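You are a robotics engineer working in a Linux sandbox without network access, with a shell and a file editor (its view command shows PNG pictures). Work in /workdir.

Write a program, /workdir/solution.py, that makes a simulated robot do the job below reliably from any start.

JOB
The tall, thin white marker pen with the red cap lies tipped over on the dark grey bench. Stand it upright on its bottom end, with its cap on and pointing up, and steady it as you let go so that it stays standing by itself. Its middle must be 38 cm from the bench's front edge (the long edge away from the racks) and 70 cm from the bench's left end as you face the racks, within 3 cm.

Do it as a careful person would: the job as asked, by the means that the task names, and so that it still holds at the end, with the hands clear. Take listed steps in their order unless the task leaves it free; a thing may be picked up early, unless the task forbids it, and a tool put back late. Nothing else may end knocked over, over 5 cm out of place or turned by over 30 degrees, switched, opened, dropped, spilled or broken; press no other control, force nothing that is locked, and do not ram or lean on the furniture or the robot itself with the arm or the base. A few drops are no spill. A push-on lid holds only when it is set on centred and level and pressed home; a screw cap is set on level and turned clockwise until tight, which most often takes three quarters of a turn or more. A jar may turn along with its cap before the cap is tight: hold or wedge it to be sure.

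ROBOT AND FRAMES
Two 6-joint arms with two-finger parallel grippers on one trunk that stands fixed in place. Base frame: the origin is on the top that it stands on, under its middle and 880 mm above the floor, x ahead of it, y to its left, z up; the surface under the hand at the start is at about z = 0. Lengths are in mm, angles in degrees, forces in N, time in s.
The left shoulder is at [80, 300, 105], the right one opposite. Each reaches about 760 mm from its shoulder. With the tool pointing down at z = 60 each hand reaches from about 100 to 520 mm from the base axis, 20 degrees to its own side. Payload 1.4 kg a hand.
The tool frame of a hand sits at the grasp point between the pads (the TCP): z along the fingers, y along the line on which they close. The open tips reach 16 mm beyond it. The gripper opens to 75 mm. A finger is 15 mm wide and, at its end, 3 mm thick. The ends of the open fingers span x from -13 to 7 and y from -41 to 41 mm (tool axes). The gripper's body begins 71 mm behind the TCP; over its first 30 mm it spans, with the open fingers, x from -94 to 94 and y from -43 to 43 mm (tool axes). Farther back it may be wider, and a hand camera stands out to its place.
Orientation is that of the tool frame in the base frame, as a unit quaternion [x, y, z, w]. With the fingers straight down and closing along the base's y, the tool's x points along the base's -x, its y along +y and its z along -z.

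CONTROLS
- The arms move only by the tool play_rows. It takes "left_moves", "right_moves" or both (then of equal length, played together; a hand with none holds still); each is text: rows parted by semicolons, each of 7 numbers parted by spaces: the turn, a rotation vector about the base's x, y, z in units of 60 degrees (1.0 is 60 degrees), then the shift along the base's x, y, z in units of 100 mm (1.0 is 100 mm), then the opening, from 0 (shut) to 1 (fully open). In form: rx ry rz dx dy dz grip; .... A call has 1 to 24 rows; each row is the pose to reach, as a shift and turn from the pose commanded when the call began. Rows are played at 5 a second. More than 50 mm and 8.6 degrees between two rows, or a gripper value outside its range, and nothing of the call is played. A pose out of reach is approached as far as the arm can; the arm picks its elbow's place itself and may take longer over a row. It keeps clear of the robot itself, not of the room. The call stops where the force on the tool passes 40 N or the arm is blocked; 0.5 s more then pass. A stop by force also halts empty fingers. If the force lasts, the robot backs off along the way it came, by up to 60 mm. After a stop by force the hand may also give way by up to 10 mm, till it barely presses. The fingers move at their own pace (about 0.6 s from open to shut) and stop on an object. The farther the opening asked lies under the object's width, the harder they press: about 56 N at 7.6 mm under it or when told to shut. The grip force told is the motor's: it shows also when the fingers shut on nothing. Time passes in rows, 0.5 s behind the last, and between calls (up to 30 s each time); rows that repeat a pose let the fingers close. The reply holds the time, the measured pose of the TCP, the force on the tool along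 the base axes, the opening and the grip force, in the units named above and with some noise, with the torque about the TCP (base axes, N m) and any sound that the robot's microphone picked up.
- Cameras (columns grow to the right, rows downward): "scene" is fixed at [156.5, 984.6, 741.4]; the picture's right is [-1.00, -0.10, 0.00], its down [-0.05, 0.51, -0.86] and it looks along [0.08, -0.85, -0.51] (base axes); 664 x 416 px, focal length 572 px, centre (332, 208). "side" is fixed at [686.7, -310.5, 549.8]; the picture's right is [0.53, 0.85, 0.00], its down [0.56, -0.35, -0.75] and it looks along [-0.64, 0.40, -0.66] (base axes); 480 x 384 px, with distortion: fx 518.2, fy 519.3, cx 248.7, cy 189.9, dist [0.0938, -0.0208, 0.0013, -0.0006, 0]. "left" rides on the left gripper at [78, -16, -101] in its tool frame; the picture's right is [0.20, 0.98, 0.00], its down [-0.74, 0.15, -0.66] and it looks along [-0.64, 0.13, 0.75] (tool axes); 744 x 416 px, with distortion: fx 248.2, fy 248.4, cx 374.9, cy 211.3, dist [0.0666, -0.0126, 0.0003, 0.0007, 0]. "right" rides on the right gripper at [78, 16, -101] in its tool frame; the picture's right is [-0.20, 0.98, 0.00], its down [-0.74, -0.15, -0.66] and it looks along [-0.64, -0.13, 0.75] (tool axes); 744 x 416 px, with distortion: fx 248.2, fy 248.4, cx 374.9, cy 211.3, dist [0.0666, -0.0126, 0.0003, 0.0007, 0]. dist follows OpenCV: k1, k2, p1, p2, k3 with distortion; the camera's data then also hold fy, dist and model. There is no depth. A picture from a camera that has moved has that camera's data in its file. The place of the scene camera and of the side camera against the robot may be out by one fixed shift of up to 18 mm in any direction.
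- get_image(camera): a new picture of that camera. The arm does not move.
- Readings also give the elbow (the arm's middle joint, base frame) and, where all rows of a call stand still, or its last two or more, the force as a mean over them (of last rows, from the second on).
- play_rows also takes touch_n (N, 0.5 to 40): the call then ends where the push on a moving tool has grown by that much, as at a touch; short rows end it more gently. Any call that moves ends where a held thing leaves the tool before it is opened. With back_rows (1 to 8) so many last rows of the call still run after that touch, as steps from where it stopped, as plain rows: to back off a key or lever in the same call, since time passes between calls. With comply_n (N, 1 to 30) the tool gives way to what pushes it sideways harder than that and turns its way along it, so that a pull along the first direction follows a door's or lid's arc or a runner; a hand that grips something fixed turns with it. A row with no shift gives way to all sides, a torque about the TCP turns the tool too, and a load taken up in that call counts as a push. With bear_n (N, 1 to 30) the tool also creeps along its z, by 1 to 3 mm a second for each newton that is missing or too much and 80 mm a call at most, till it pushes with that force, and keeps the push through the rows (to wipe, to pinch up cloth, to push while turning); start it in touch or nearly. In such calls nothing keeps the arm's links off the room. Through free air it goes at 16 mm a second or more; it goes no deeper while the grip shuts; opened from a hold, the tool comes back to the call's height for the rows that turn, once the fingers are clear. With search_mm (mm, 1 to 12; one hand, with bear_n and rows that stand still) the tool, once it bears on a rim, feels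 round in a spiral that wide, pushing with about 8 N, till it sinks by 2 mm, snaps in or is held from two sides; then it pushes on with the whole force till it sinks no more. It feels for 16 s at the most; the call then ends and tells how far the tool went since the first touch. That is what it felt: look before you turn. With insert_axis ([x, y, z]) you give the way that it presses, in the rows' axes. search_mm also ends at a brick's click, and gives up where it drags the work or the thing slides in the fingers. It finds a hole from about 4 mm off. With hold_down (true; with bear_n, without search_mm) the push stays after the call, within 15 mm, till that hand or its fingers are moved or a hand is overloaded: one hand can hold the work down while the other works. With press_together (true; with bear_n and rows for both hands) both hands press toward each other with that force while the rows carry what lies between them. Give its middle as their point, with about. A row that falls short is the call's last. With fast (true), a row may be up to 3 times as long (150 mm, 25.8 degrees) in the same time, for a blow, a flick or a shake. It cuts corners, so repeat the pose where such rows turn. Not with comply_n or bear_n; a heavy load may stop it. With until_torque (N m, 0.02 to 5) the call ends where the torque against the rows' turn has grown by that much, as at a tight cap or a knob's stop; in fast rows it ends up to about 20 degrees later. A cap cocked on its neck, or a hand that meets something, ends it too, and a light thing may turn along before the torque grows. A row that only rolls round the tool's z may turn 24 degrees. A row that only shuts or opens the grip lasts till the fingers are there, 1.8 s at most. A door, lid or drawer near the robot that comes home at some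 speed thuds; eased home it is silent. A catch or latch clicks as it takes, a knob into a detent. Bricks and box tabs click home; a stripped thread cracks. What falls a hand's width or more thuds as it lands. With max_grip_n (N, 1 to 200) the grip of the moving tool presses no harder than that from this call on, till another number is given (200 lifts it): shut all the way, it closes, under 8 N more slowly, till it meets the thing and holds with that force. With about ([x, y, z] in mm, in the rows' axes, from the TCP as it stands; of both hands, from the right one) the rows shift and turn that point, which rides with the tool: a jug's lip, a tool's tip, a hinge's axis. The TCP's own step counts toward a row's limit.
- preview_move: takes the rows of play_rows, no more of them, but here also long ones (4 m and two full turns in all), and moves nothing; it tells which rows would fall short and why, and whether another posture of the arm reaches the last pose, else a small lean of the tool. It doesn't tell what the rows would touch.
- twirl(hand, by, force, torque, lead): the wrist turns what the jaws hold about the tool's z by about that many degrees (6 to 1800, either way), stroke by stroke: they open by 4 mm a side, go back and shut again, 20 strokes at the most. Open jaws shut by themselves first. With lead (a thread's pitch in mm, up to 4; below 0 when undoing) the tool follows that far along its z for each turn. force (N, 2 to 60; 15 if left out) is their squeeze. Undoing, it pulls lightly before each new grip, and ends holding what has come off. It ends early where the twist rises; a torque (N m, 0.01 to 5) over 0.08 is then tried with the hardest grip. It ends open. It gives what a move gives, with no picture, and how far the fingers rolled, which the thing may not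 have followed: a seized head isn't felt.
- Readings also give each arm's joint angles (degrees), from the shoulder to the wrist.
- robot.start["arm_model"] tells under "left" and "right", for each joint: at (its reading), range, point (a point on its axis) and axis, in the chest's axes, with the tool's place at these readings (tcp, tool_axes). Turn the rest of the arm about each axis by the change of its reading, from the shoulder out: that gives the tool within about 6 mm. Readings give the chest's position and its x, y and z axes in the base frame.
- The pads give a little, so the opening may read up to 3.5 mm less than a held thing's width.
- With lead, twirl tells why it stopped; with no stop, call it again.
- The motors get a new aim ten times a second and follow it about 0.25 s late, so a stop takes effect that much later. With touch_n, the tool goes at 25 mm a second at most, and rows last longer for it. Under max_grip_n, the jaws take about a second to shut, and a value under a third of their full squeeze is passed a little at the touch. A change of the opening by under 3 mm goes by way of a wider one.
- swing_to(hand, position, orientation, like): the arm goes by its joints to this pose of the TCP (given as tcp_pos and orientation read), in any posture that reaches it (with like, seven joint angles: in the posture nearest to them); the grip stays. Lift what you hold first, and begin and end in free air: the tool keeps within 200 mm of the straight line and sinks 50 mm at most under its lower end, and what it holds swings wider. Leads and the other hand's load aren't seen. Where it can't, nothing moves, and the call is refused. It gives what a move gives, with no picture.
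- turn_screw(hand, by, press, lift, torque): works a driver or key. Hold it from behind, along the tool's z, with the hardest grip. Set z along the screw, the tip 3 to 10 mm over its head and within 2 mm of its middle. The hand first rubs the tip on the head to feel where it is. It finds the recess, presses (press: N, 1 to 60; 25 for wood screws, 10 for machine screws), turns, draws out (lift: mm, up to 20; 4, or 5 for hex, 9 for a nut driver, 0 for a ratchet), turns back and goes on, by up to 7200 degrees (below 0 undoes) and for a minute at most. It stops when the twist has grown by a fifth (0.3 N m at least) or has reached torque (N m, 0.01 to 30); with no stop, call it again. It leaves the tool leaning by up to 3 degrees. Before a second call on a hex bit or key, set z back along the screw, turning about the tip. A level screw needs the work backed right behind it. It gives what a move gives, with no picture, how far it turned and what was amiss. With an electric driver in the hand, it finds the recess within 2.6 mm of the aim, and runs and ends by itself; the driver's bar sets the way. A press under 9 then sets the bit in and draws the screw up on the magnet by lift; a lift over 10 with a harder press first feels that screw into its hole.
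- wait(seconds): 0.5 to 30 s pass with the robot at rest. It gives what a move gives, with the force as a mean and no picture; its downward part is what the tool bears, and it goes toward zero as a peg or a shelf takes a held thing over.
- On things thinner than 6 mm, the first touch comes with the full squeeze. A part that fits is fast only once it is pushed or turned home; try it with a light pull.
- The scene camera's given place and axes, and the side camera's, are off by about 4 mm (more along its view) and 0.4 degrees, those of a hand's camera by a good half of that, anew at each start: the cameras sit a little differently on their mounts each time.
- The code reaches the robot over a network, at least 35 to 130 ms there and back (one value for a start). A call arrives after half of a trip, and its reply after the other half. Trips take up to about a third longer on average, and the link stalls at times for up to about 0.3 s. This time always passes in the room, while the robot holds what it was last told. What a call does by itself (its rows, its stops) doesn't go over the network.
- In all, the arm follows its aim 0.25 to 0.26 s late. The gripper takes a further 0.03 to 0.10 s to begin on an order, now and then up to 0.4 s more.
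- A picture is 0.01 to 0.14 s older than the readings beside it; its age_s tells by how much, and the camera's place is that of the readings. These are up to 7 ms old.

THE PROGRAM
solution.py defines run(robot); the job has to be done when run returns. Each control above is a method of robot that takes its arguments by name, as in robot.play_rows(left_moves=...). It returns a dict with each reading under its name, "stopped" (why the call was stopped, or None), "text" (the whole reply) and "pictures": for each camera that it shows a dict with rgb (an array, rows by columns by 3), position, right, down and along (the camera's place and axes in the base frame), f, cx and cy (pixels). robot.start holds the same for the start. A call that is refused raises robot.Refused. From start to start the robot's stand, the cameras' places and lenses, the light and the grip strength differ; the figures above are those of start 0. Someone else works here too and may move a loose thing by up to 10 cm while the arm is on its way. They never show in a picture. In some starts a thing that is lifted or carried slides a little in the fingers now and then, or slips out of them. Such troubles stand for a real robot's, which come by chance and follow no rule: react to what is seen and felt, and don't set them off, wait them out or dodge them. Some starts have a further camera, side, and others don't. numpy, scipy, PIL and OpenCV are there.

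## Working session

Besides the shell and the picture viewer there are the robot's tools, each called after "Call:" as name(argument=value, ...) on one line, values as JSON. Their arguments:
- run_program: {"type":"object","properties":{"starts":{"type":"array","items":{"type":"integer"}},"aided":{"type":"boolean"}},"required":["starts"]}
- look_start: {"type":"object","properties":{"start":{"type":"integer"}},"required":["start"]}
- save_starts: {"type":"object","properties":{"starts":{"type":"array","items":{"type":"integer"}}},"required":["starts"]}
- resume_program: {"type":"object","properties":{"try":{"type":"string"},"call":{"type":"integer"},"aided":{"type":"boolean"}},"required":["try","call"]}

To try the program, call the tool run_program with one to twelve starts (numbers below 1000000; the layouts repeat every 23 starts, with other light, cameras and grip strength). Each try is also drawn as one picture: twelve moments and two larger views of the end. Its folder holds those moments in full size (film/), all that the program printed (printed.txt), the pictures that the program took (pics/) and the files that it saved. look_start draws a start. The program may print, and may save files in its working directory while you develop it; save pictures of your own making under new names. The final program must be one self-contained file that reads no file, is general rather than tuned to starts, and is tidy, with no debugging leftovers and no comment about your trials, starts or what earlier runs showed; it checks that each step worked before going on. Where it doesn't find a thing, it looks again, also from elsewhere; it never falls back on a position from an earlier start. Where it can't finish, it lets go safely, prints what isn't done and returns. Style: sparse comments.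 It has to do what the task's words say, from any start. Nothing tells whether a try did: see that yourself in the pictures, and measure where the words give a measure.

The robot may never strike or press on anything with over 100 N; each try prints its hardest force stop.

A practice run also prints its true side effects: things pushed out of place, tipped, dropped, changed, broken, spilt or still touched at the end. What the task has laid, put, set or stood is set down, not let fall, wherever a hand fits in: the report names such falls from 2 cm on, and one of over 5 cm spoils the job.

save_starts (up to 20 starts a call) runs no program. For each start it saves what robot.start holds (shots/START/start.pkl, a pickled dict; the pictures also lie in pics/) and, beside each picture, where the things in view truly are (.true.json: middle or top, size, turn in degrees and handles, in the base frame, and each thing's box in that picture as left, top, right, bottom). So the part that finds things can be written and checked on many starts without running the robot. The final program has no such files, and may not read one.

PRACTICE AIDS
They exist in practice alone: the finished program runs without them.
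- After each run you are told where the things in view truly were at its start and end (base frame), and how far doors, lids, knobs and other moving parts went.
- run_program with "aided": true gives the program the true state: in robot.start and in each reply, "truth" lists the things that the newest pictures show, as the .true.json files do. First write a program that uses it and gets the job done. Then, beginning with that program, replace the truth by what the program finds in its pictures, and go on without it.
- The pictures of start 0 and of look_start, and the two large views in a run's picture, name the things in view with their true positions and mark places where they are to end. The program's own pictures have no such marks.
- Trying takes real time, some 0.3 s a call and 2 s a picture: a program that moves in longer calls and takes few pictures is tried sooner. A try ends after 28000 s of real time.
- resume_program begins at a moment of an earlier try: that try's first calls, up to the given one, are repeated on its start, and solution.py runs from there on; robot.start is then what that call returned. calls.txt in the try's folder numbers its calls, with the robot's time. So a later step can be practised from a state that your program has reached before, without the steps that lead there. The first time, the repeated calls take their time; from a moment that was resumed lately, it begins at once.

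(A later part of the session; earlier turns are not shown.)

View /workdir/runs/014_start307/film.png

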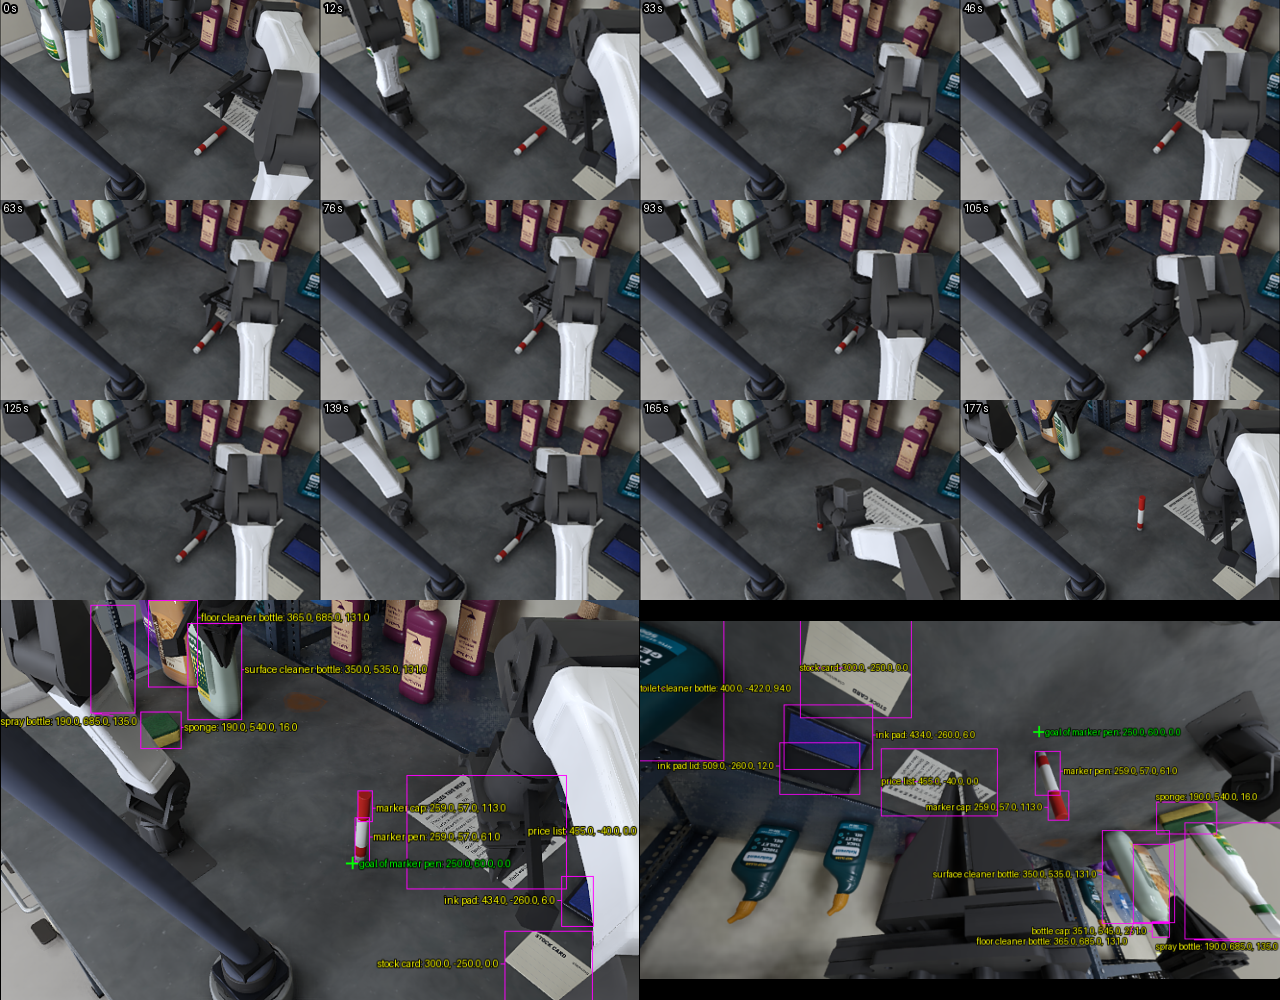

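Call:
run_program(starts=[53,79,644,905,5150,7777,19283,64001,123456,250250,765432,999331], aided=false)

```text
start 53: the program ran to its end; ended at 79 s after 53 calls; force stops 0; side effects: none; picture: runs/015_start53/film.png
truly, at the start (base frame, mm): marker pen middle [281.0, 10.0, 9.0], turned -90.0 degrees; pricing bench top [226.0, 110.0, 0.0], turned -90.0 degrees; ink pad middle [434.0, -210.0, 6.0], turned -90.0 degrees; bottle cap middle [399.0, -361.0, 197.0], turned -85.0 degrees; toilet cleaner bottle middle [400.0, -372.0, 94.0], turned -85.0 degrees; stock card middle [300.0, -200.0, 0.0], turned -93.0 degrees; ink pad lid middle [509.0, -210.0, 12.0], turned to 175.0 degrees (shut 0.0, open 175.0); rubber stamp middle [180.0, -240.0, 39.0], turned -90.0 degrees; bathroom cleaner bottle middle [200.0, -380.0, 115.0], turned -97.0 degrees; marker cap middle [333.0, 9.0, 9.0], turned -90.0 degrees; price list middle [455.0, 10.0, 0.0]; bottle cap middle [386.0, -502.0, 197.0], turned -100.0 degrees; toilet cleaner bottle middle [385.0, -512.0, 94.0], turned -100.0 degrees; bottle cap middle [527.0, -507.0, 197.0], turned -102.0 degrees; dented toilet cleaner bottle middle [525.0, -517.0, 94.0], turned -102.0 degrees; toilet cleaner bottle middle [702.0, -105.0, 94.0], turned -74.0 degrees
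truly, at the end (base frame, mm): marker pen middle [256.0, 107.0, 61.0], turned 62.0 degrees; pricing bench top [226.0, 110.0, 0.0], turned -90.0 degrees; rubber stamp middle [180.0, -240.0, 39.0], turned -90.0 degrees; stock card middle [300.0, -200.0, 0.0], turned -93.0 degrees; bathroom cleaner bottle middle [200.0, -380.0, 115.0], turned -97.0 degrees; bottle cap middle [351.0, 595.0, 251.0], turned -96.0 degrees; marker cap middle [256.0, 107.0, 113.0], turned 62.0 degrees; surface cleaner bottle middle [350.0, 585.0, 131.0], turned -96.0 degrees; bottle cap middle [399.0, -361.0, 197.0], turned -85.0 degrees; ink pad middle [434.0, -210.0, 6.0], turned -90.0 degrees; toilet cleaner bottle middle [400.0, -372.0, 94.0], turned -85.0 degrees; sponge middle [190.0, 590.0, 16.0]; bottle cap middle [210.0, -510.0, 217.0], turned -78.0 degrees; bathroom cleaner bottle middle [210.0, -510.0, 115.0], turned -78.0 degrees; ink pad lid middle [509.0, -210.0, 12.0], turned to 175.0 degrees (shut 0.0, open 175.0); price list middle [455.0, 10.0, 0.0]
truly, parts that move: ink pad lid turns from 0 (shut) to 175 (open) degrees: 175 at the start, 175 to 175 on the way, 175 at the end; pen drawer slides from 0 (shut) to 320 (open) mm: 0 at the start, 0 to 0 on the way, 0 at the end; card drawer slides from 0 (shut) to 320 (open) mm: 0 at the start, 0 to 0 on the way, 0 at the end; spray bottle trigger turns from 0 (shut) to 20 (open) degrees: -0 at the start, -0 to -0 on the way, -0 at the end
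The pen stands upright, about 5 mm from its place.

start 79: the program ran to its end; ended at 76 s after 55 calls; force stops 0; side effects: none; picture: runs/015_start79/film.png
truly, at the start (base frame, mm): marker pen middle [281.0, -41.0, 9.0], turned -90.0 degrees; pricing bench top [227.0, 60.0, 0.0], turned -90.0 degrees; marker cap middle [333.0, -41.0, 9.0], turned -90.0 degrees; stock card middle [300.0, -250.0, 0.0], turned -93.0 degrees; surface cleaner bottle middle [350.0, 535.0, 131.0], turned -96.0 degrees; rubber stamp middle [180.0, -290.0, 39.0], turned -90.0 degrees; bathroom cleaner bottle middle [674.0, 278.0, 115.0], turned -90.0 degrees; bottle cap middle [351.0, 545.0, 251.0], turned -96.0 degrees; price list middle [455.0, -40.0, 0.0]; bottle cap middle [674.0, 278.0, 217.0], turned -90.0 degrees; ink pad middle [434.0, -260.0, 6.0], turned -90.0 degrees; bottle cap middle [200.0, -430.0, 217.0], turned -97.0 degrees; bathroom cleaner bottle middle [200.0, -430.0, 115.0], turned -97.0 degrees; bottle cap middle [399.0, -412.0, 197.0], turned -85.0 degrees; sponge middle [190.0, 540.0, 16.0]; ink pad lid middle [509.0, -260.0, 12.0], turned to 175.0 degrees (shut 0.0, open 175.0)
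truly, at the end (base frame, mm): marker pen middle [259.0, 52.0, 61.0], turned 43.0 degrees; pricing bench top [227.0, 60.0, 0.0], turned -90.0 degrees; bottle cap middle [351.0, 545.0, 251.0], turned -96.0 degrees; surface cleaner bottle middle [350.0, 535.0, 131.0], turned -96.0 degrees; rubber stamp middle [180.0, -290.0, 39.0], turned -90.0 degrees; marker cap middle [259.0, 52.0, 113.0], turned 43.0 degrees; stock card middle [300.0, -250.0, 0.0], turned -93.0 degrees; bottle cap middle [200.0, -430.0, 217.0], turned -97.0 degrees; sponge middle [190.0, 540.0, 16.0]; bathroom cleaner bottle middle [200.0, -430.0, 115.0], turned -97.0 degrees; bottle cap middle [399.0, -412.0, 197.0], turned -85.0 degrees; ink pad middle [434.0, -260.0, 6.0], turned -90.0 degrees; price list middle [455.0, -40.0, 0.0]; spray bottle middle [190.0, 685.0, 135.0], turned -90.0 degrees; toilet cleaner bottle middle [400.0, -422.0, 94.0], turned -85.0 degrees; floor cleaner bottle middle [365.0, 685.0, 131.0], turned -82.0 degrees
truly, parts that move: ink pad lid turns from 0 (shut) to 175 (open) degrees: 175 at the start, 175 to 175 on the way, 175 at the end; pen drawer slides from 0 (shut) to 320 (open) mm: 0 at the start, 0 to 0 on the way, 0 at the end; brush drawer slides from 0 (shut) to 320 (open) mm: 0 at the start, 0 to 0 on the way, 0 at the end; spray bottle trigger turns from 0 (shut) to 20 (open) degrees: -0 at the start, -0 to -0 on the way, -0 at the end; card drawer slides from 0 (shut) to 320 (open) mm: 0 at the start, 0 to 0 on the way, 0 at the end
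The pen stands upright, about 4 mm from its place.

start 644: the program ran to its end; ended at 80 s after 54 calls; force stops 0; side effects: none; picture: runs/015_start644/film.png
truly, at the start (base frame, mm): marker pen middle [331.0, -91.0, 9.0], turned -90.0 degrees; pricing bench top [277.0, 10.0, 0.0], turned -90.0 degrees; surface cleaner bottle middle [400.0, 485.0, 131.0], turned -96.0 degrees; rubber stamp middle [230.0, -340.0, 39.0], turned -90.0 degrees; stock card middle [350.0, -300.0, 0.0], turned -93.0 degrees; marker cap middle [383.0, -91.0, 9.0], turned -90.0 degrees; bottle cap middle [250.0, -480.0, 217.0], turned -97.0 degrees; bathroom cleaner bottle middle [250.0, -480.0, 115.0], turned -97.0 degrees; ink pad middle [484.0, -310.0, 6.0], turned -90.0 degrees; price list middle [505.0, -90.0, 0.0]; bottle cap middle [449.0, -462.0, 197.0], turned -85.0 degrees; bathroom cleaner bottle middle [724.0, 228.0, 115.0], turned -90.0 degrees; floor cleaner bottle middle [415.0, 635.0, 131.0], turned -82.0 degrees; bottle cap middle [724.0, 228.0, 217.0], turned -90.0 degrees; toilet cleaner bottle middle [450.0, -472.0, 94.0], turned -85.0 degrees; ink pad lid middle [559.0, -310.0, 12.0], turned to 175.0 degrees (shut 0.0, open 175.0)
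truly, at the end (base frame, mm): marker pen middle [303.0, 4.0, 61.0], turned 33.0 degrees; pricing bench top [277.0, 10.0, 0.0], turned -90.0 degrees; bottle cap middle [401.0, 495.0, 251.0], turned -96.0 degrees; marker cap middle [303.0, 4.0, 113.0], turned 33.0 degrees; surface cleaner bottle middle [400.0, 485.0, 131.0], turned -96.0 degrees; sponge middle [240.0, 490.0, 16.0]; rubber stamp middle [230.0, -340.0, 39.0], turned -90.0 degrees; stock card middle [350.0, -300.0, 0.0], turned -93.0 degrees; spray bottle middle [240.0, 635.0, 135.0], turned -90.0 degrees; bottle cap middle [250.0, -480.0, 217.0], turned -97.0 degrees; bottle cap middle [413.0, 649.0, 249.0], turned -82.0 degrees; floor cleaner bottle middle [415.0, 635.0, 131.0], turned -82.0 degrees; bathroom cleaner bottle middle [250.0, -480.0, 115.0], turned -97.0 degrees; price list middle [505.0, -90.0, 0.0]; ink pad middle [484.0, -310.0, 6.0], turned -90.0 degrees; bottle cap middle [449.0, -462.0, 197.0], turned -85.0 degrees
truly, parts that move: ink pad lid turns from 0 (shut) to 175 (open) degrees: 175 at the start, 175 to 175 on the way, 175 at the end; spray bottle trigger turns from 0 (shut) to 20 (open) degrees: -0 at the start, -0 to -0 on the way, -0 at the end
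The pen stands upright, about 3 mm from its place.

start 905: the program ran to its end; ended at 77 s after 53 calls; force stops 0; side effects: none; picture: runs/015_start905/film.png
truly, at the start (base frame, mm): marker pen middle [281.0, -41.0, 9.0], turned -90.0 degrees; pricing bench top [227.0, 60.0, 0.0], turned -90.0 degrees; marker cap middle [333.0, -41.0, 9.0], turned -90.0 degrees; stock card middle [300.0, -250.0, 0.0], turned -93.0 degrees; rubber stamp middle [180.0, -290.0, 39.0], turned -90.0 degrees; surface cleaner bottle middle [350.0, 535.0, 131.0], turned -96.0 degrees; bathroom cleaner bottle middle [674.0, 278.0, 115.0], turned -90.0 degrees; price list middle [455.0, -40.0, 0.0]; ink pad middle [434.0, -260.0, 6.0], turned -90.0 degrees; bottle cap middle [674.0, 278.0, 217.0], turned -90.0 degrees; bottle cap middle [200.0, -430.0, 217.0], turned -97.0 degrees; bathroom cleaner bottle middle [200.0, -430.0, 115.0], turned -97.0 degrees; bottle cap middle [399.0, -412.0, 197.0], turned -85.0 degrees; ink pad lid middle [509.0, -260.0, 12.0], turned to 175.0 degrees (shut 0.0, open 175.0); sponge middle [190.0, 540.0, 16.0]; bathroom cleaner bottle middle [680.0, 491.0, 115.0], turned -86.0 degrees
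truly, at the end (base frame, mm): marker pen middle [255.0, 53.0, 61.0], turned 53.0 degrees; pricing bench top [227.0, 60.0, 0.0], turned -90.0 degrees; bottle cap middle [351.0, 545.0, 251.0], turned -96.0 degrees; rubber stamp middle [180.0, -290.0, 39.0], turned -90.0 degrees; surface cleaner bottle middle [350.0, 535.0, 131.0], turned -96.0 degrees; marker cap middle [255.0, 53.0, 113.0], turned 53.0 degrees; stock card middle [300.0, -250.0, 0.0], turned -93.0 degrees; bottle cap middle [200.0, -430.0, 217.0], turned -97.0 degrees; bathroom cleaner bottle middle [200.0, -430.0, 115.0], turned -97.0 degrees; sponge middle [190.0, 540.0, 16.0]; bottle cap middle [399.0, -412.0, 197.0], turned -85.0 degrees; ink pad middle [434.0, -260.0, 6.0], turned -90.0 degrees; toilet cleaner bottle middle [400.0, -422.0, 94.0], turned -85.0 degrees; price list middle [455.0, -40.0, 0.0]; spray bottle middle [190.0, 685.0, 135.0], turned -90.0 degrees; floor cleaner bottle middle [365.0, 685.0, 131.0], turned -82.0 degrees
truly, parts that move: ink pad lid turns from 0 (shut) to 175 (open) degrees: 175 at the start, 175 to 175 on the way, 175 at the end; spray bottle trigger turns from 0 (shut) to 20 (open) degrees: -0 at the start, -0 to -0 on the way, -0 at the end
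The pen stands upright, about 7 mm from its place.

start 5150: the program ran to its end; ended at 82 s after 58 calls; force stops 0; side effects: none; picture: runs/015_start5150/film.png
truly, at the start (base frame, mm): marker pen middle [281.0, -41.0, 9.0], turned -90.0 degrees; pricing bench top [227.0, 60.0, 0.0], turned -90.0 degrees; marker cap middle [333.0, -41.0, 9.0], turned -90.0 degrees; stock card middle [300.0, -250.0, 0.0], turned -93.0 degrees; surface cleaner bottle middle [350.0, 535.0, 131.0], turned -96.0 degrees; rubber stamp middle [180.0, -290.0, 39.0], turned -90.0 degrees; bathroom cleaner bottle middle [674.0, 278.0, 115.0], turned -90.0 degrees; price list middle [455.0, -40.0, 0.0]; bottle cap middle [674.0, 278.0, 217.0], turned -90.0 degrees; ink pad middle [434.0, -260.0, 6.0], turned -90.0 degrees; bottle cap middle [200.0, -430.0, 217.0], turned -97.0 degrees; bathroom cleaner bottle middle [200.0, -430.0, 115.0], turned -97.0 degrees; sponge middle [190.0, 540.0, 16.0]; bottle cap middle [399.0, -412.0, 197.0], turned -85.0 degrees; bathroom cleaner bottle middle [680.0, 491.0, 115.0], turned -86.0 degrees; ink pad lid middle [509.0, -260.0, 12.0], turned to 175.0 degrees (shut 0.0, open 175.0)
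truly, at the end (base frame, mm): marker pen middle [251.0, 55.0, 61.0], turned 39.0 degrees; pricing bench top [227.0, 60.0, 0.0], turned -90.0 degrees; bottle cap middle [351.0, 545.0, 251.0], turned -96.0 degrees; surface cleaner bottle middle [350.0, 535.0, 131.0], turned -96.0 degrees; marker cap middle [251.0, 55.0, 113.0], turned 39.0 degrees; rubber stamp middle [180.0, -290.0, 39.0], turned -90.0 degrees; stock card middle [300.0, -250.0, 0.0], turned -93.0 degrees; bottle cap middle [200.0, -430.0, 217.0], turned -97.0 degrees; sponge middle [190.0, 540.0, 16.0]; bathroom cleaner bottle middle [200.0, -430.0, 115.0], turned -97.0 degrees; bottle cap middle [399.0, -412.0, 197.0], turned -85.0 degrees; ink pad middle [434.0, -260.0, 6.0], turned -90.0 degrees; spray bottle middle [190.0, 685.0, 135.0], turned -90.0 degrees; price list middle [455.0, -40.0, 0.0]; toilet cleaner bottle middle [400.0, -422.0, 94.0], turned -85.0 degrees; floor cleaner bottle middle [365.0, 685.0, 131.0], turned -82.0 degrees
truly, parts that move: ink pad lid turns from 0 (shut) to 175 (open) degrees: 175 at the start, 175 to 175 on the way, 175 at the end; brush drawer slides from 0 (shut) to 320 (open) mm: 0 at the start, 0 to 0 on the way, 0 at the end; spray bottle trigger turns from 0 (shut) to 20 (open) degrees: -0 at the start, -0 to -0 on the way, -0 at the end
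The pen stands upright, about 8 mm from its place.

start 7777: the program ran to its end; ended at 83 s after 59 calls; force stops 0; side effects: none; picture: runs/015_start7777/film.png
truly, at the start (base frame, mm): marker pen middle [331.0, -91.0, 9.0], turned -90.0 degrees; pricing bench top [277.0, 10.0, 0.0], turned -90.0 degrees; surface cleaner bottle middle [400.0, 485.0, 131.0], turned -96.0 degrees; rubber stamp middle [230.0, -340.0, 39.0], turned -90.0 degrees; stock card middle [350.0, -300.0, 0.0], turned -93.0 degrees; marker cap middle [383.0, -91.0, 9.0], turned -90.0 degrees; bottle cap middle [401.0, 495.0, 251.0], turned -96.0 degrees; sponge middle [240.0, 490.0, 16.0]; bottle cap middle [250.0, -480.0, 217.0], turned -97.0 degrees; bathroom cleaner bottle middle [250.0, -480.0, 115.0], turned -97.0 degrees; ink pad middle [484.0, -310.0, 6.0], turned -90.0 degrees; price list middle [505.0, -90.0, 0.0]; bottle cap middle [449.0, -462.0, 197.0], turned -85.0 degrees; bathroom cleaner bottle middle [724.0, 228.0, 115.0], turned -90.0 degrees; floor cleaner bottle middle [415.0, 635.0, 131.0], turned -82.0 degrees; toilet cleaner bottle middle [450.0, -472.0, 94.0], turned -85.0 degrees
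truly, at the end (base frame, mm): marker pen middle [300.0, 6.0, 61.0], turned 37.0 degrees; pricing bench top [277.0, 10.0, 0.0], turned -90.0 degrees; bottle cap middle [401.0, 495.0, 251.0], turned -96.0 degrees; marker cap middle [300.0, 6.0, 113.0], turned 37.0 degrees; surface cleaner bottle middle [400.0, 485.0, 131.0], turned -96.0 degrees; sponge middle [240.0, 490.0, 16.0]; rubber stamp middle [230.0, -340.0, 39.0], turned -90.0 degrees; stock card middle [350.0, -300.0, 0.0], turned -93.0 degrees; spray bottle middle [240.0, 635.0, 135.0], turned -90.0 degrees; bottle cap middle [250.0, -480.0, 217.0], turned -97.0 degrees; bottle cap middle [413.0, 649.0, 249.0], turned -82.0 degrees; floor cleaner bottle middle [415.0, 635.0, 131.0], turned -82.0 degrees; bathroom cleaner bottle middle [250.0, -480.0, 115.0], turned -97.0 degrees; price list middle [505.0, -90.0, 0.0]; ink pad middle [484.0, -310.0, 6.0], turned -90.0 degrees; bottle cap middle [449.0, -462.0, 197.0], turned -85.0 degrees
truly, parts that move: pen drawer slides from 0 (shut) to 320 (open) mm: 0 at the start, 0 to 0 on the way, 0 at the end; brush drawer slides from 0 (shut) to 320 (open) mm: 0 at the start, 0 to 0 on the way, 0 at the end; spray bottle trigger turns from 0 (shut) to 20 (open) degrees: -0 at the start, -0 to -0 on the way, -0 at the end; ink pad lid turns from 0 (shut) to 175 (open) degrees: 175 at the start, 175 to 175 on the way, 175 at the end
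The pen stands upright, about 9 mm from its place.

start 19283: the program ran to its end; ended at 80 s after 61 calls; force stops 0; side effects: none; picture: runs/015_start19283/film.png
truly, at the start (base frame, mm): marker pen middle [281.0, 10.0, 9.0], turned -90.0 degrees; pricing bench top [226.0, 110.0, 0.0], turned -90.0 degrees; ink pad middle [434.0, -210.0, 6.0], turned -90.0 degrees; bottle cap middle [399.0, -361.0, 197.0], turned -85.0 degrees; stock card middle [300.0, -200.0, 0.0], turned -93.0 degrees; toilet cleaner bottle middle [400.0, -372.0, 94.0], turned -85.0 degrees; ink pad lid middle [509.0, -210.0, 12.0], turned to 175.0 degrees (shut 0.0, open 175.0); rubber stamp middle [180.0, -240.0, 39.0], turned -90.0 degrees; bathroom cleaner bottle middle [200.0, -380.0, 115.0], turned -97.0 degrees; marker cap middle [333.0, 9.0, 9.0], turned -90.0 degrees; price list middle [455.0, 10.0, 0.0]; toilet cleaner bottle middle [385.0, -512.0, 94.0], turned -100.0 degrees; bottle cap middle [527.0, -507.0, 197.0], turned -102.0 degrees; dented toilet cleaner bottle middle [525.0, -517.0, 94.0], turned -102.0 degrees; toilet cleaner bottle middle [702.0, -105.0, 94.0], turned -74.0 degrees; bathroom cleaner bottle middle [210.0, -510.0, 115.0], turned -78.0 degrees
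truly, at the end (base frame, mm): marker pen middle [253.0, 115.0, 61.0], turned 54.0 degrees; pricing bench top [226.0, 110.0, 0.0], turned -90.0 degrees; rubber stamp middle [180.0, -240.0, 39.0], turned -90.0 degrees; stock card middle [300.0, -200.0, 0.0], turned -93.0 degrees; bathroom cleaner bottle middle [200.0, -380.0, 115.0], turned -97.0 degrees; bottle cap middle [351.0, 595.0, 251.0], turned -96.0 degrees; marker cap middle [253.0, 115.0, 113.0], turned 54.0 degrees; surface cleaner bottle middle [350.0, 585.0, 131.0], turned -96.0 degrees; bottle cap middle [399.0, -361.0, 197.0], turned -85.0 degrees; sponge middle [190.0, 590.0, 16.0]; ink pad middle [434.0, -210.0, 6.0], turned -90.0 degrees; toilet cleaner bottle middle [400.0, -372.0, 94.0], turned -85.0 degrees; bottle cap middle [210.0, -510.0, 217.0], turned -78.0 degrees; bathroom cleaner bottle middle [210.0, -510.0, 115.0], turned -78.0 degrees; ink pad lid middle [509.0, -210.0, 12.0], turned to 175.0 degrees (shut 0.0, open 175.0); price list middle [455.0, 10.0, 0.0]
truly, parts that move: ink pad lid turns from 0 (shut) to 175 (open) degrees: 175 at the start, 175 to 175 on the way, 175 at the end; pen drawer slides from 0 (shut) to 320 (open) mm: 0 at the start, 0 to 0 on the way, 0 at the end; card drawer slides from 0 (shut) to 320 (open) mm: 0 at the start, 0 to 0 on the way, 0 at the end; spray bottle trigger turns from 0 (shut) to 20 (open) degrees: -0 at the start, -0 to -0 on the way, -0 at the end
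The pen stands upright, about 5 mm from its place.

start 64001: the program ran to its end; ended at 115 s after 87 calls; force stops 0; side effects: none; picture: runs/015_start64001/film.png
truly, at the start (base frame, mm): marker pen middle [281.0, -40.0, 9.0], turned -90.0 degrees; pricing bench top [226.0, 60.0, 0.0], turned -90.0 degrees; bottle cap middle [399.0, -411.0, 197.0], turned -85.0 degrees; ink pad middle [434.0, -260.0, 6.0], turned -90.0 degrees; toilet cleaner bottle middle [400.0, -422.0, 94.0], turned -85.0 degrees; ink pad lid middle [509.0, -260.0, 12.0], turned to 175.0 degrees (shut 0.0, open 175.0); stock card middle [300.0, -250.0, 0.0], turned -93.0 degrees; surface cleaner bottle middle [350.0, 535.0, 131.0], turned -96.0 degrees; bathroom cleaner bottle middle [200.0, -430.0, 115.0], turned -97.0 degrees; rubber stamp middle [180.0, -290.0, 39.0], turned -90.0 degrees; bottle cap middle [386.0, -552.0, 197.0], turned -100.0 degrees; toilet cleaner bottle middle [385.0, -562.0, 94.0], turned -100.0 degrees; bathroom cleaner bottle middle [674.0, 278.0, 115.0], turned -90.0 degrees; marker cap middle [333.0, -41.0, 9.0], turned -90.0 degrees; price list middle [455.0, -40.0, 0.0]; bottle cap middle [674.0, 278.0, 217.0], turned -90.0 degrees
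truly, at the end (base frame, mm): marker pen middle [258.0, 65.0, 61.0], turned 133.0 degrees; pricing bench top [226.0, 60.0, 0.0], turned -90.0 degrees; bottle cap middle [351.0, 545.0, 251.0], turned -96.0 degrees; rubber stamp middle [180.0, -290.0, 39.0], turned -90.0 degrees; surface cleaner bottle middle [350.0, 535.0, 131.0], turned -96.0 degrees; stock card middle [300.0, -250.0, 0.0], turned -93.0 degrees; bottle cap middle [200.0, -430.0, 217.0], turned -97.0 degrees; marker cap middle [258.0, 65.0, 113.0], turned 133.0 degrees; bathroom cleaner bottle middle [200.0, -430.0, 115.0], turned -97.0 degrees; sponge middle [190.0, 540.0, 16.0]; bottle cap middle [399.0, -411.0, 197.0], turned -85.0 degrees; ink pad middle [434.0, -260.0, 6.0], turned -90.0 degrees; toilet cleaner bottle middle [400.0, -422.0, 94.0], turned -85.0 degrees; price list middle [455.0, -40.0, 0.0]; spray bottle middle [190.0, 685.0, 135.0], turned -90.0 degrees; floor cleaner bottle middle [365.0, 685.0, 131.0], turned -82.0 degrees
truly, parts that move: ink pad lid turns from 0 (shut) to 175 (open) degrees: 175 at the start, 175 to 175 on the way, 175 at the end; pen drawer slides from 0 (shut) to 320 (open) mm: 0 at the start, 0 to 0 on the way, 0 at the end; brush drawer slides from 0 (shut) to 320 (open) mm: 0 at the start, 0 to 0 on the way, 0 at the end; spray bottle trigger turns from 0 (shut) to 20 (open) degrees: -0 at the start, -0 to -0 on the way, -0 at the end; card drawer slides from 0 (shut) to 320 (open) mm: 0 at the start, 0 to 0 on the way, 0 at the end
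Trying again: the pen slipped out of the fingers.
The pen stands upright, about 6 mm from its place.

start 123456: the program ran to its end; ended at 185 s after 132 calls; force stops 0; side effects: none; picture: runs/015_start123456/film.png
truly, at the start (base frame, mm): marker pen middle [281.0, -40.0, 9.0], turned -90.0 degrees; pricing bench top [226.0, 60.0, 0.0], turned -90.0 degrees; bottle cap middle [399.0, -411.0, 197.0], turned -85.0 degrees; ink pad middle [434.0, -260.0, 6.0], turned -90.0 degrees; toilet cleaner bottle middle [400.0, -422.0, 94.0], turned -85.0 degrees; ink pad lid middle [509.0, -260.0, 12.0], turned to 175.0 degrees (shut 0.0, open 175.0); stock card middle [300.0, -250.0, 0.0], turned -93.0 degrees; surface cleaner bottle middle [350.0, 535.0, 131.0], turned -96.0 degrees; bathroom cleaner bottle middle [200.0, -430.0, 115.0], turned -97.0 degrees; rubber stamp middle [180.0, -290.0, 39.0], turned -90.0 degrees; toilet cleaner bottle middle [385.0, -562.0, 94.0], turned -100.0 degrees; bathroom cleaner bottle middle [674.0, 278.0, 115.0], turned -90.0 degrees; marker cap middle [333.0, -41.0, 9.0], turned -90.0 degrees; price list middle [455.0, -40.0, 0.0]; bottle cap middle [674.0, 278.0, 217.0], turned -90.0 degrees; bottle cap middle [527.0, -557.0, 197.0], turned -102.0 degrees
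truly, at the end (base frame, mm): marker pen middle [250.0, 69.0, 61.0], turned 92.0 degrees; pricing bench top [226.0, 60.0, 0.0], turned -90.0 degrees; bottle cap middle [351.0, 545.0, 251.0], turned -96.0 degrees; rubber stamp middle [180.0, -290.0, 39.0], turned -90.0 degrees; surface cleaner bottle middle [350.0, 535.0, 131.0], turned -96.0 degrees; stock card middle [300.0, -250.0, 0.0], turned -93.0 degrees; bottle cap middle [200.0, -430.0, 217.0], turned -97.0 degrees; marker cap middle [250.0, 69.0, 113.0], turned 92.0 degrees; bathroom cleaner bottle middle [200.0, -430.0, 115.0], turned -97.0 degrees; sponge middle [190.0, 540.0, 16.0]; bottle cap middle [399.0, -411.0, 197.0], turned -85.0 degrees; ink pad middle [434.0, -260.0, 6.0], turned -90.0 degrees; toilet cleaner bottle middle [400.0, -422.0, 94.0], turned -85.0 degrees; price list middle [455.0, -40.0, 0.0]; spray bottle middle [190.0, 685.0, 135.0], turned -90.0 degrees; floor cleaner bottle middle [365.0, 685.0, 131.0], turned -82.0 degrees
truly, parts that move: ink pad lid turns from 0 (shut) to 175 (open) degrees: 175 at the start, 175 to 175 on the way, 175 at the end; pen drawer slides from 0 (shut) to 320 (open) mm: 0 at the start, 0 to 0 on the way, 0 at the end; spray bottle trigger turns from 0 (shut) to 20 (open) degrees: -0 at the start, -0 to -0 on the way, -0 at the end
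Trying again: stopped in row 8 (right hand): the held thing left the tool; the commanded pose is now the measured one.
Trying again: stopped in row 9 (right hand): the held thing left the tool; the commanded pose is now the measured one.
The pen stands upright, about 4 mm from its place.

start 250250: the program ran to its end; ended at 81 s after 55 calls; force stops 0; side effects: none; picture: runs/015_start250250/film.png
truly, at the start (base frame, mm): marker pen middle [281.0, -41.0, 9.0], turned -90.0 degrees; pricing bench top [227.0, 60.0, 0.0], turned -90.0 degrees; marker cap middle [333.0, -41.0, 9.0], turned -90.0 degrees; stock card middle [300.0, -250.0, 0.0], turned -93.0 degrees; surface cleaner bottle middle [350.0, 535.0, 131.0], turned -96.0 degrees; rubber stamp middle [180.0, -290.0, 39.0], turned -90.0 degrees; price list middle [455.0, -40.0, 0.0]; bathroom cleaner bottle middle [674.0, 278.0, 115.0], turned -90.0 degrees; bottle cap middle [674.0, 278.0, 217.0], turned -90.0 degrees; ink pad middle [434.0, -260.0, 6.0], turned -90.0 degrees; bottle cap middle [200.0, -430.0, 217.0], turned -97.0 degrees; bathroom cleaner bottle middle [200.0, -430.0, 115.0], turned -97.0 degrees; sponge middle [190.0, 540.0, 16.0]; bottle cap middle [399.0, -412.0, 197.0], turned -85.0 degrees; bathroom cleaner bottle middle [680.0, 491.0, 115.0], turned -86.0 degrees; ink pad lid middle [509.0, -260.0, 12.0], turned to 175.0 degrees (shut 0.0, open 175.0)
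truly, at the end (base frame, mm): marker pen middle [256.0, 54.0, 61.0], turned 42.0 degrees; pricing bench top [227.0, 60.0, 0.0], turned -90.0 degrees; bottle cap middle [351.0, 545.0, 251.0], turned -96.0 degrees; surface cleaner bottle middle [350.0, 535.0, 131.0], turned -96.0 degrees; rubber stamp middle [180.0, -290.0, 39.0], turned -90.0 degrees; marker cap middle [256.0, 54.0, 113.0], turned 42.0 degrees; stock card middle [300.0, -250.0, 0.0], turned -93.0 degrees; bottle cap middle [200.0, -430.0, 217.0], turned -97.0 degrees; sponge middle [190.0, 540.0, 16.0]; bathroom cleaner bottle middle [200.0, -430.0, 115.0], turned -97.0 degrees; bottle cap middle [399.0, -412.0, 197.0], turned -85.0 degrees; ink pad middle [434.0, -260.0, 6.0], turned -90.0 degrees; price list middle [455.0, -40.0, 0.0]; toilet cleaner bottle middle [400.0, -422.0, 94.0], turned -85.0 degrees; spray bottle middle [190.0, 685.0, 135.0], turned -90.0 degrees; bottle cap middle [363.0, 699.0, 249.0], turned -82.0 degrees
truly, parts that move: ink pad lid turns from 0 (shut) to 175 (open) degrees: 175 at the start, 175 to 175 on the way, 175 at the end; spray bottle trigger turns from 0 (shut) to 20 (open) degrees: -0 at the start, -0 to -0 on the way, -0 at the end
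The pen stands upright, about 3 mm from its place.

start 765432: the program ran to its end; ended at 78 s after 55 calls; force stops 0; side effects: none; picture: runs/015_start765432/film.png
truly, at the start (base frame, mm): marker pen middle [281.0, -40.0, 9.0], turned -90.0 degrees; pricing bench top [226.0, 60.0, 0.0], turned -90.0 degrees; bottle cap middle [399.0, -411.0, 197.0], turned -85.0 degrees; ink pad middle [434.0, -260.0, 6.0], turned -90.0 degrees; toilet cleaner bottle middle [400.0, -422.0, 94.0], turned -85.0 degrees; ink pad lid middle [509.0, -260.0, 12.0], turned to 175.0 degrees (shut 0.0, open 175.0); stock card middle [300.0, -250.0, 0.0], turned -93.0 degrees; bathroom cleaner bottle middle [200.0, -430.0, 115.0], turned -97.0 degrees; rubber stamp middle [180.0, -290.0, 39.0], turned -90.0 degrees; bottle cap middle [200.0, -430.0, 217.0], turned -97.0 degrees; marker cap middle [333.0, -41.0, 9.0], turned -90.0 degrees; bottle cap middle [386.0, -552.0, 197.0], turned -100.0 degrees; toilet cleaner bottle middle [385.0, -562.0, 94.0], turned -100.0 degrees; price list middle [455.0, -40.0, 0.0]; bottle cap middle [527.0, -557.0, 197.0], turned -102.0 degrees; dented toilet cleaner bottle middle [525.0, -567.0, 94.0], turned -102.0 degrees
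truly, at the end (base frame, mm): marker pen middle [254.0, 74.0, 61.0], turned 58.0 degrees; pricing bench top [226.0, 60.0, 0.0], turned -90.0 degrees; bottle cap middle [351.0, 545.0, 251.0], turned -96.0 degrees; rubber stamp middle [180.0, -290.0, 39.0], turned -90.0 degrees; surface cleaner bottle middle [350.0, 535.0, 131.0], turned -96.0 degrees; stock card middle [300.0, -250.0, 0.0], turned -93.0 degrees; bottle cap middle [200.0, -430.0, 217.0], turned -97.0 degrees; marker cap middle [254.0, 74.0, 113.0], turned 58.0 degrees; bathroom cleaner bottle middle [200.0, -430.0, 115.0], turned -97.0 degrees; sponge middle [190.0, 540.0, 16.0]; bottle cap middle [399.0, -411.0, 197.0], turned -85.0 degrees; ink pad middle [434.0, -260.0, 6.0], turned -90.0 degrees; toilet cleaner bottle middle [400.0, -422.0, 94.0], turned -85.0 degrees; price list middle [455.0, -40.0, 0.0]; spray bottle middle [190.0, 685.0, 135.0], turned -90.0 degrees; bottle cap middle [363.0, 699.0, 249.0], turned -82.0 degrees
truly, parts that move: ink pad lid turns from 0 (shut) to 175 (open) degrees: 175 at the start, 175 to 175 on the way, 175 at the end; pen drawer slides from 0 (shut) to 320 (open) mm: 0 at the start, 0 to 0 on the way, 0 at the end; card drawer slides from 0 (shut) to 320 (open) mm: 0 at the start, 0 to 0 on the way, 0 at the end; spray bottle trigger turns from 0 (shut) to 20 (open) degrees: -0 at the start, -0 to -0 on the way, -0 at the end
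The pen stands upright, about 6 mm from its place.

start 999331: the program ran to its end; ended at 79 s after 55 calls; force stops 0; side effects: none; picture: runs/015_start999331/film.png
truly, at the start (base frame, mm): marker pen middle [281.0, 10.0, 9.0], turned -90.0 degrees; pricing bench top [226.0, 110.0, 0.0], turned -90.0 degrees; ink pad middle [434.0, -210.0, 6.0], turned -90.0 degrees; bottle cap middle [399.0, -361.0, 197.0], turned -85.0 degrees; stock card middle [300.0, -200.0, 0.0], turned -93.0 degrees; toilet cleaner bottle middle [400.0, -372.0, 94.0], turned -85.0 degrees; ink pad lid middle [509.0, -210.0, 12.0], turned to 175.0 degrees (shut 0.0, open 175.0); rubber stamp middle [180.0, -240.0, 39.0], turned -90.0 degrees; marker cap middle [333.0, 9.0, 9.0], turned -90.0 degrees; bathroom cleaner bottle middle [200.0, -380.0, 115.0], turned -97.0 degrees; price list middle [455.0, 10.0, 0.0]; bottle cap middle [386.0, -502.0, 197.0], turned -100.0 degrees; toilet cleaner bottle middle [385.0, -512.0, 94.0], turned -100.0 degrees; bottle cap middle [527.0, -507.0, 197.0], turned -102.0 degrees; dented toilet cleaner bottle middle [525.0, -517.0, 94.0], turned -102.0 degrees; bathroom cleaner bottle middle [210.0, -510.0, 115.0], turned -78.0 degrees
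truly, at the end (base frame, mm): marker pen middle [255.0, 101.0, 61.0], turned 48.0 degrees; pricing bench top [226.0, 110.0, 0.0], turned -90.0 degrees; rubber stamp middle [180.0, -240.0, 39.0], turned -90.0 degrees; bottle cap middle [200.0, -380.0, 217.0], turned -97.0 degrees; stock card middle [300.0, -200.0, 0.0], turned -93.0 degrees; bottle cap middle [351.0, 595.0, 251.0], turned -96.0 degrees; bathroom cleaner bottle middle [200.0, -380.0, 115.0], turned -97.0 degrees; surface cleaner bottle middle [350.0, 585.0, 131.0], turned -96.0 degrees; marker cap middle [255.0, 101.0, 113.0], turned 48.0 degrees; bottle cap middle [399.0, -361.0, 197.0], turned -85.0 degrees; sponge middle [190.0, 590.0, 16.0]; ink pad middle [434.0, -210.0, 6.0], turned -90.0 degrees; toilet cleaner bottle middle [400.0, -372.0, 94.0], turned -85.0 degrees; bottle cap middle [210.0, -510.0, 217.0], turned -78.0 degrees; price list middle [455.0, 10.0, 0.0]; bathroom cleaner bottle middle [210.0, -510.0, 115.0], turned -78.0 degrees
truly, parts that move: ink pad lid turns from 0 (shut) to 175 (open) degrees: 175 at the start, 175 to 175 on the way, 175 at the end; pen drawer slides from 0 (shut) to 320 (open) mm: 0 at the start, 0 to 0 on the way, 0 at the end; spray bottle trigger turns from 0 (shut) to 20 (open) degrees: -0 at the start, -0 to -0 on the way, -0 at the end; card drawer slides from 0 (shut) to 320 (open) mm: 0 at the start, 0 to 0 on the way, 0 at the end
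The pen stands upright, about 6 mm from its place.
```

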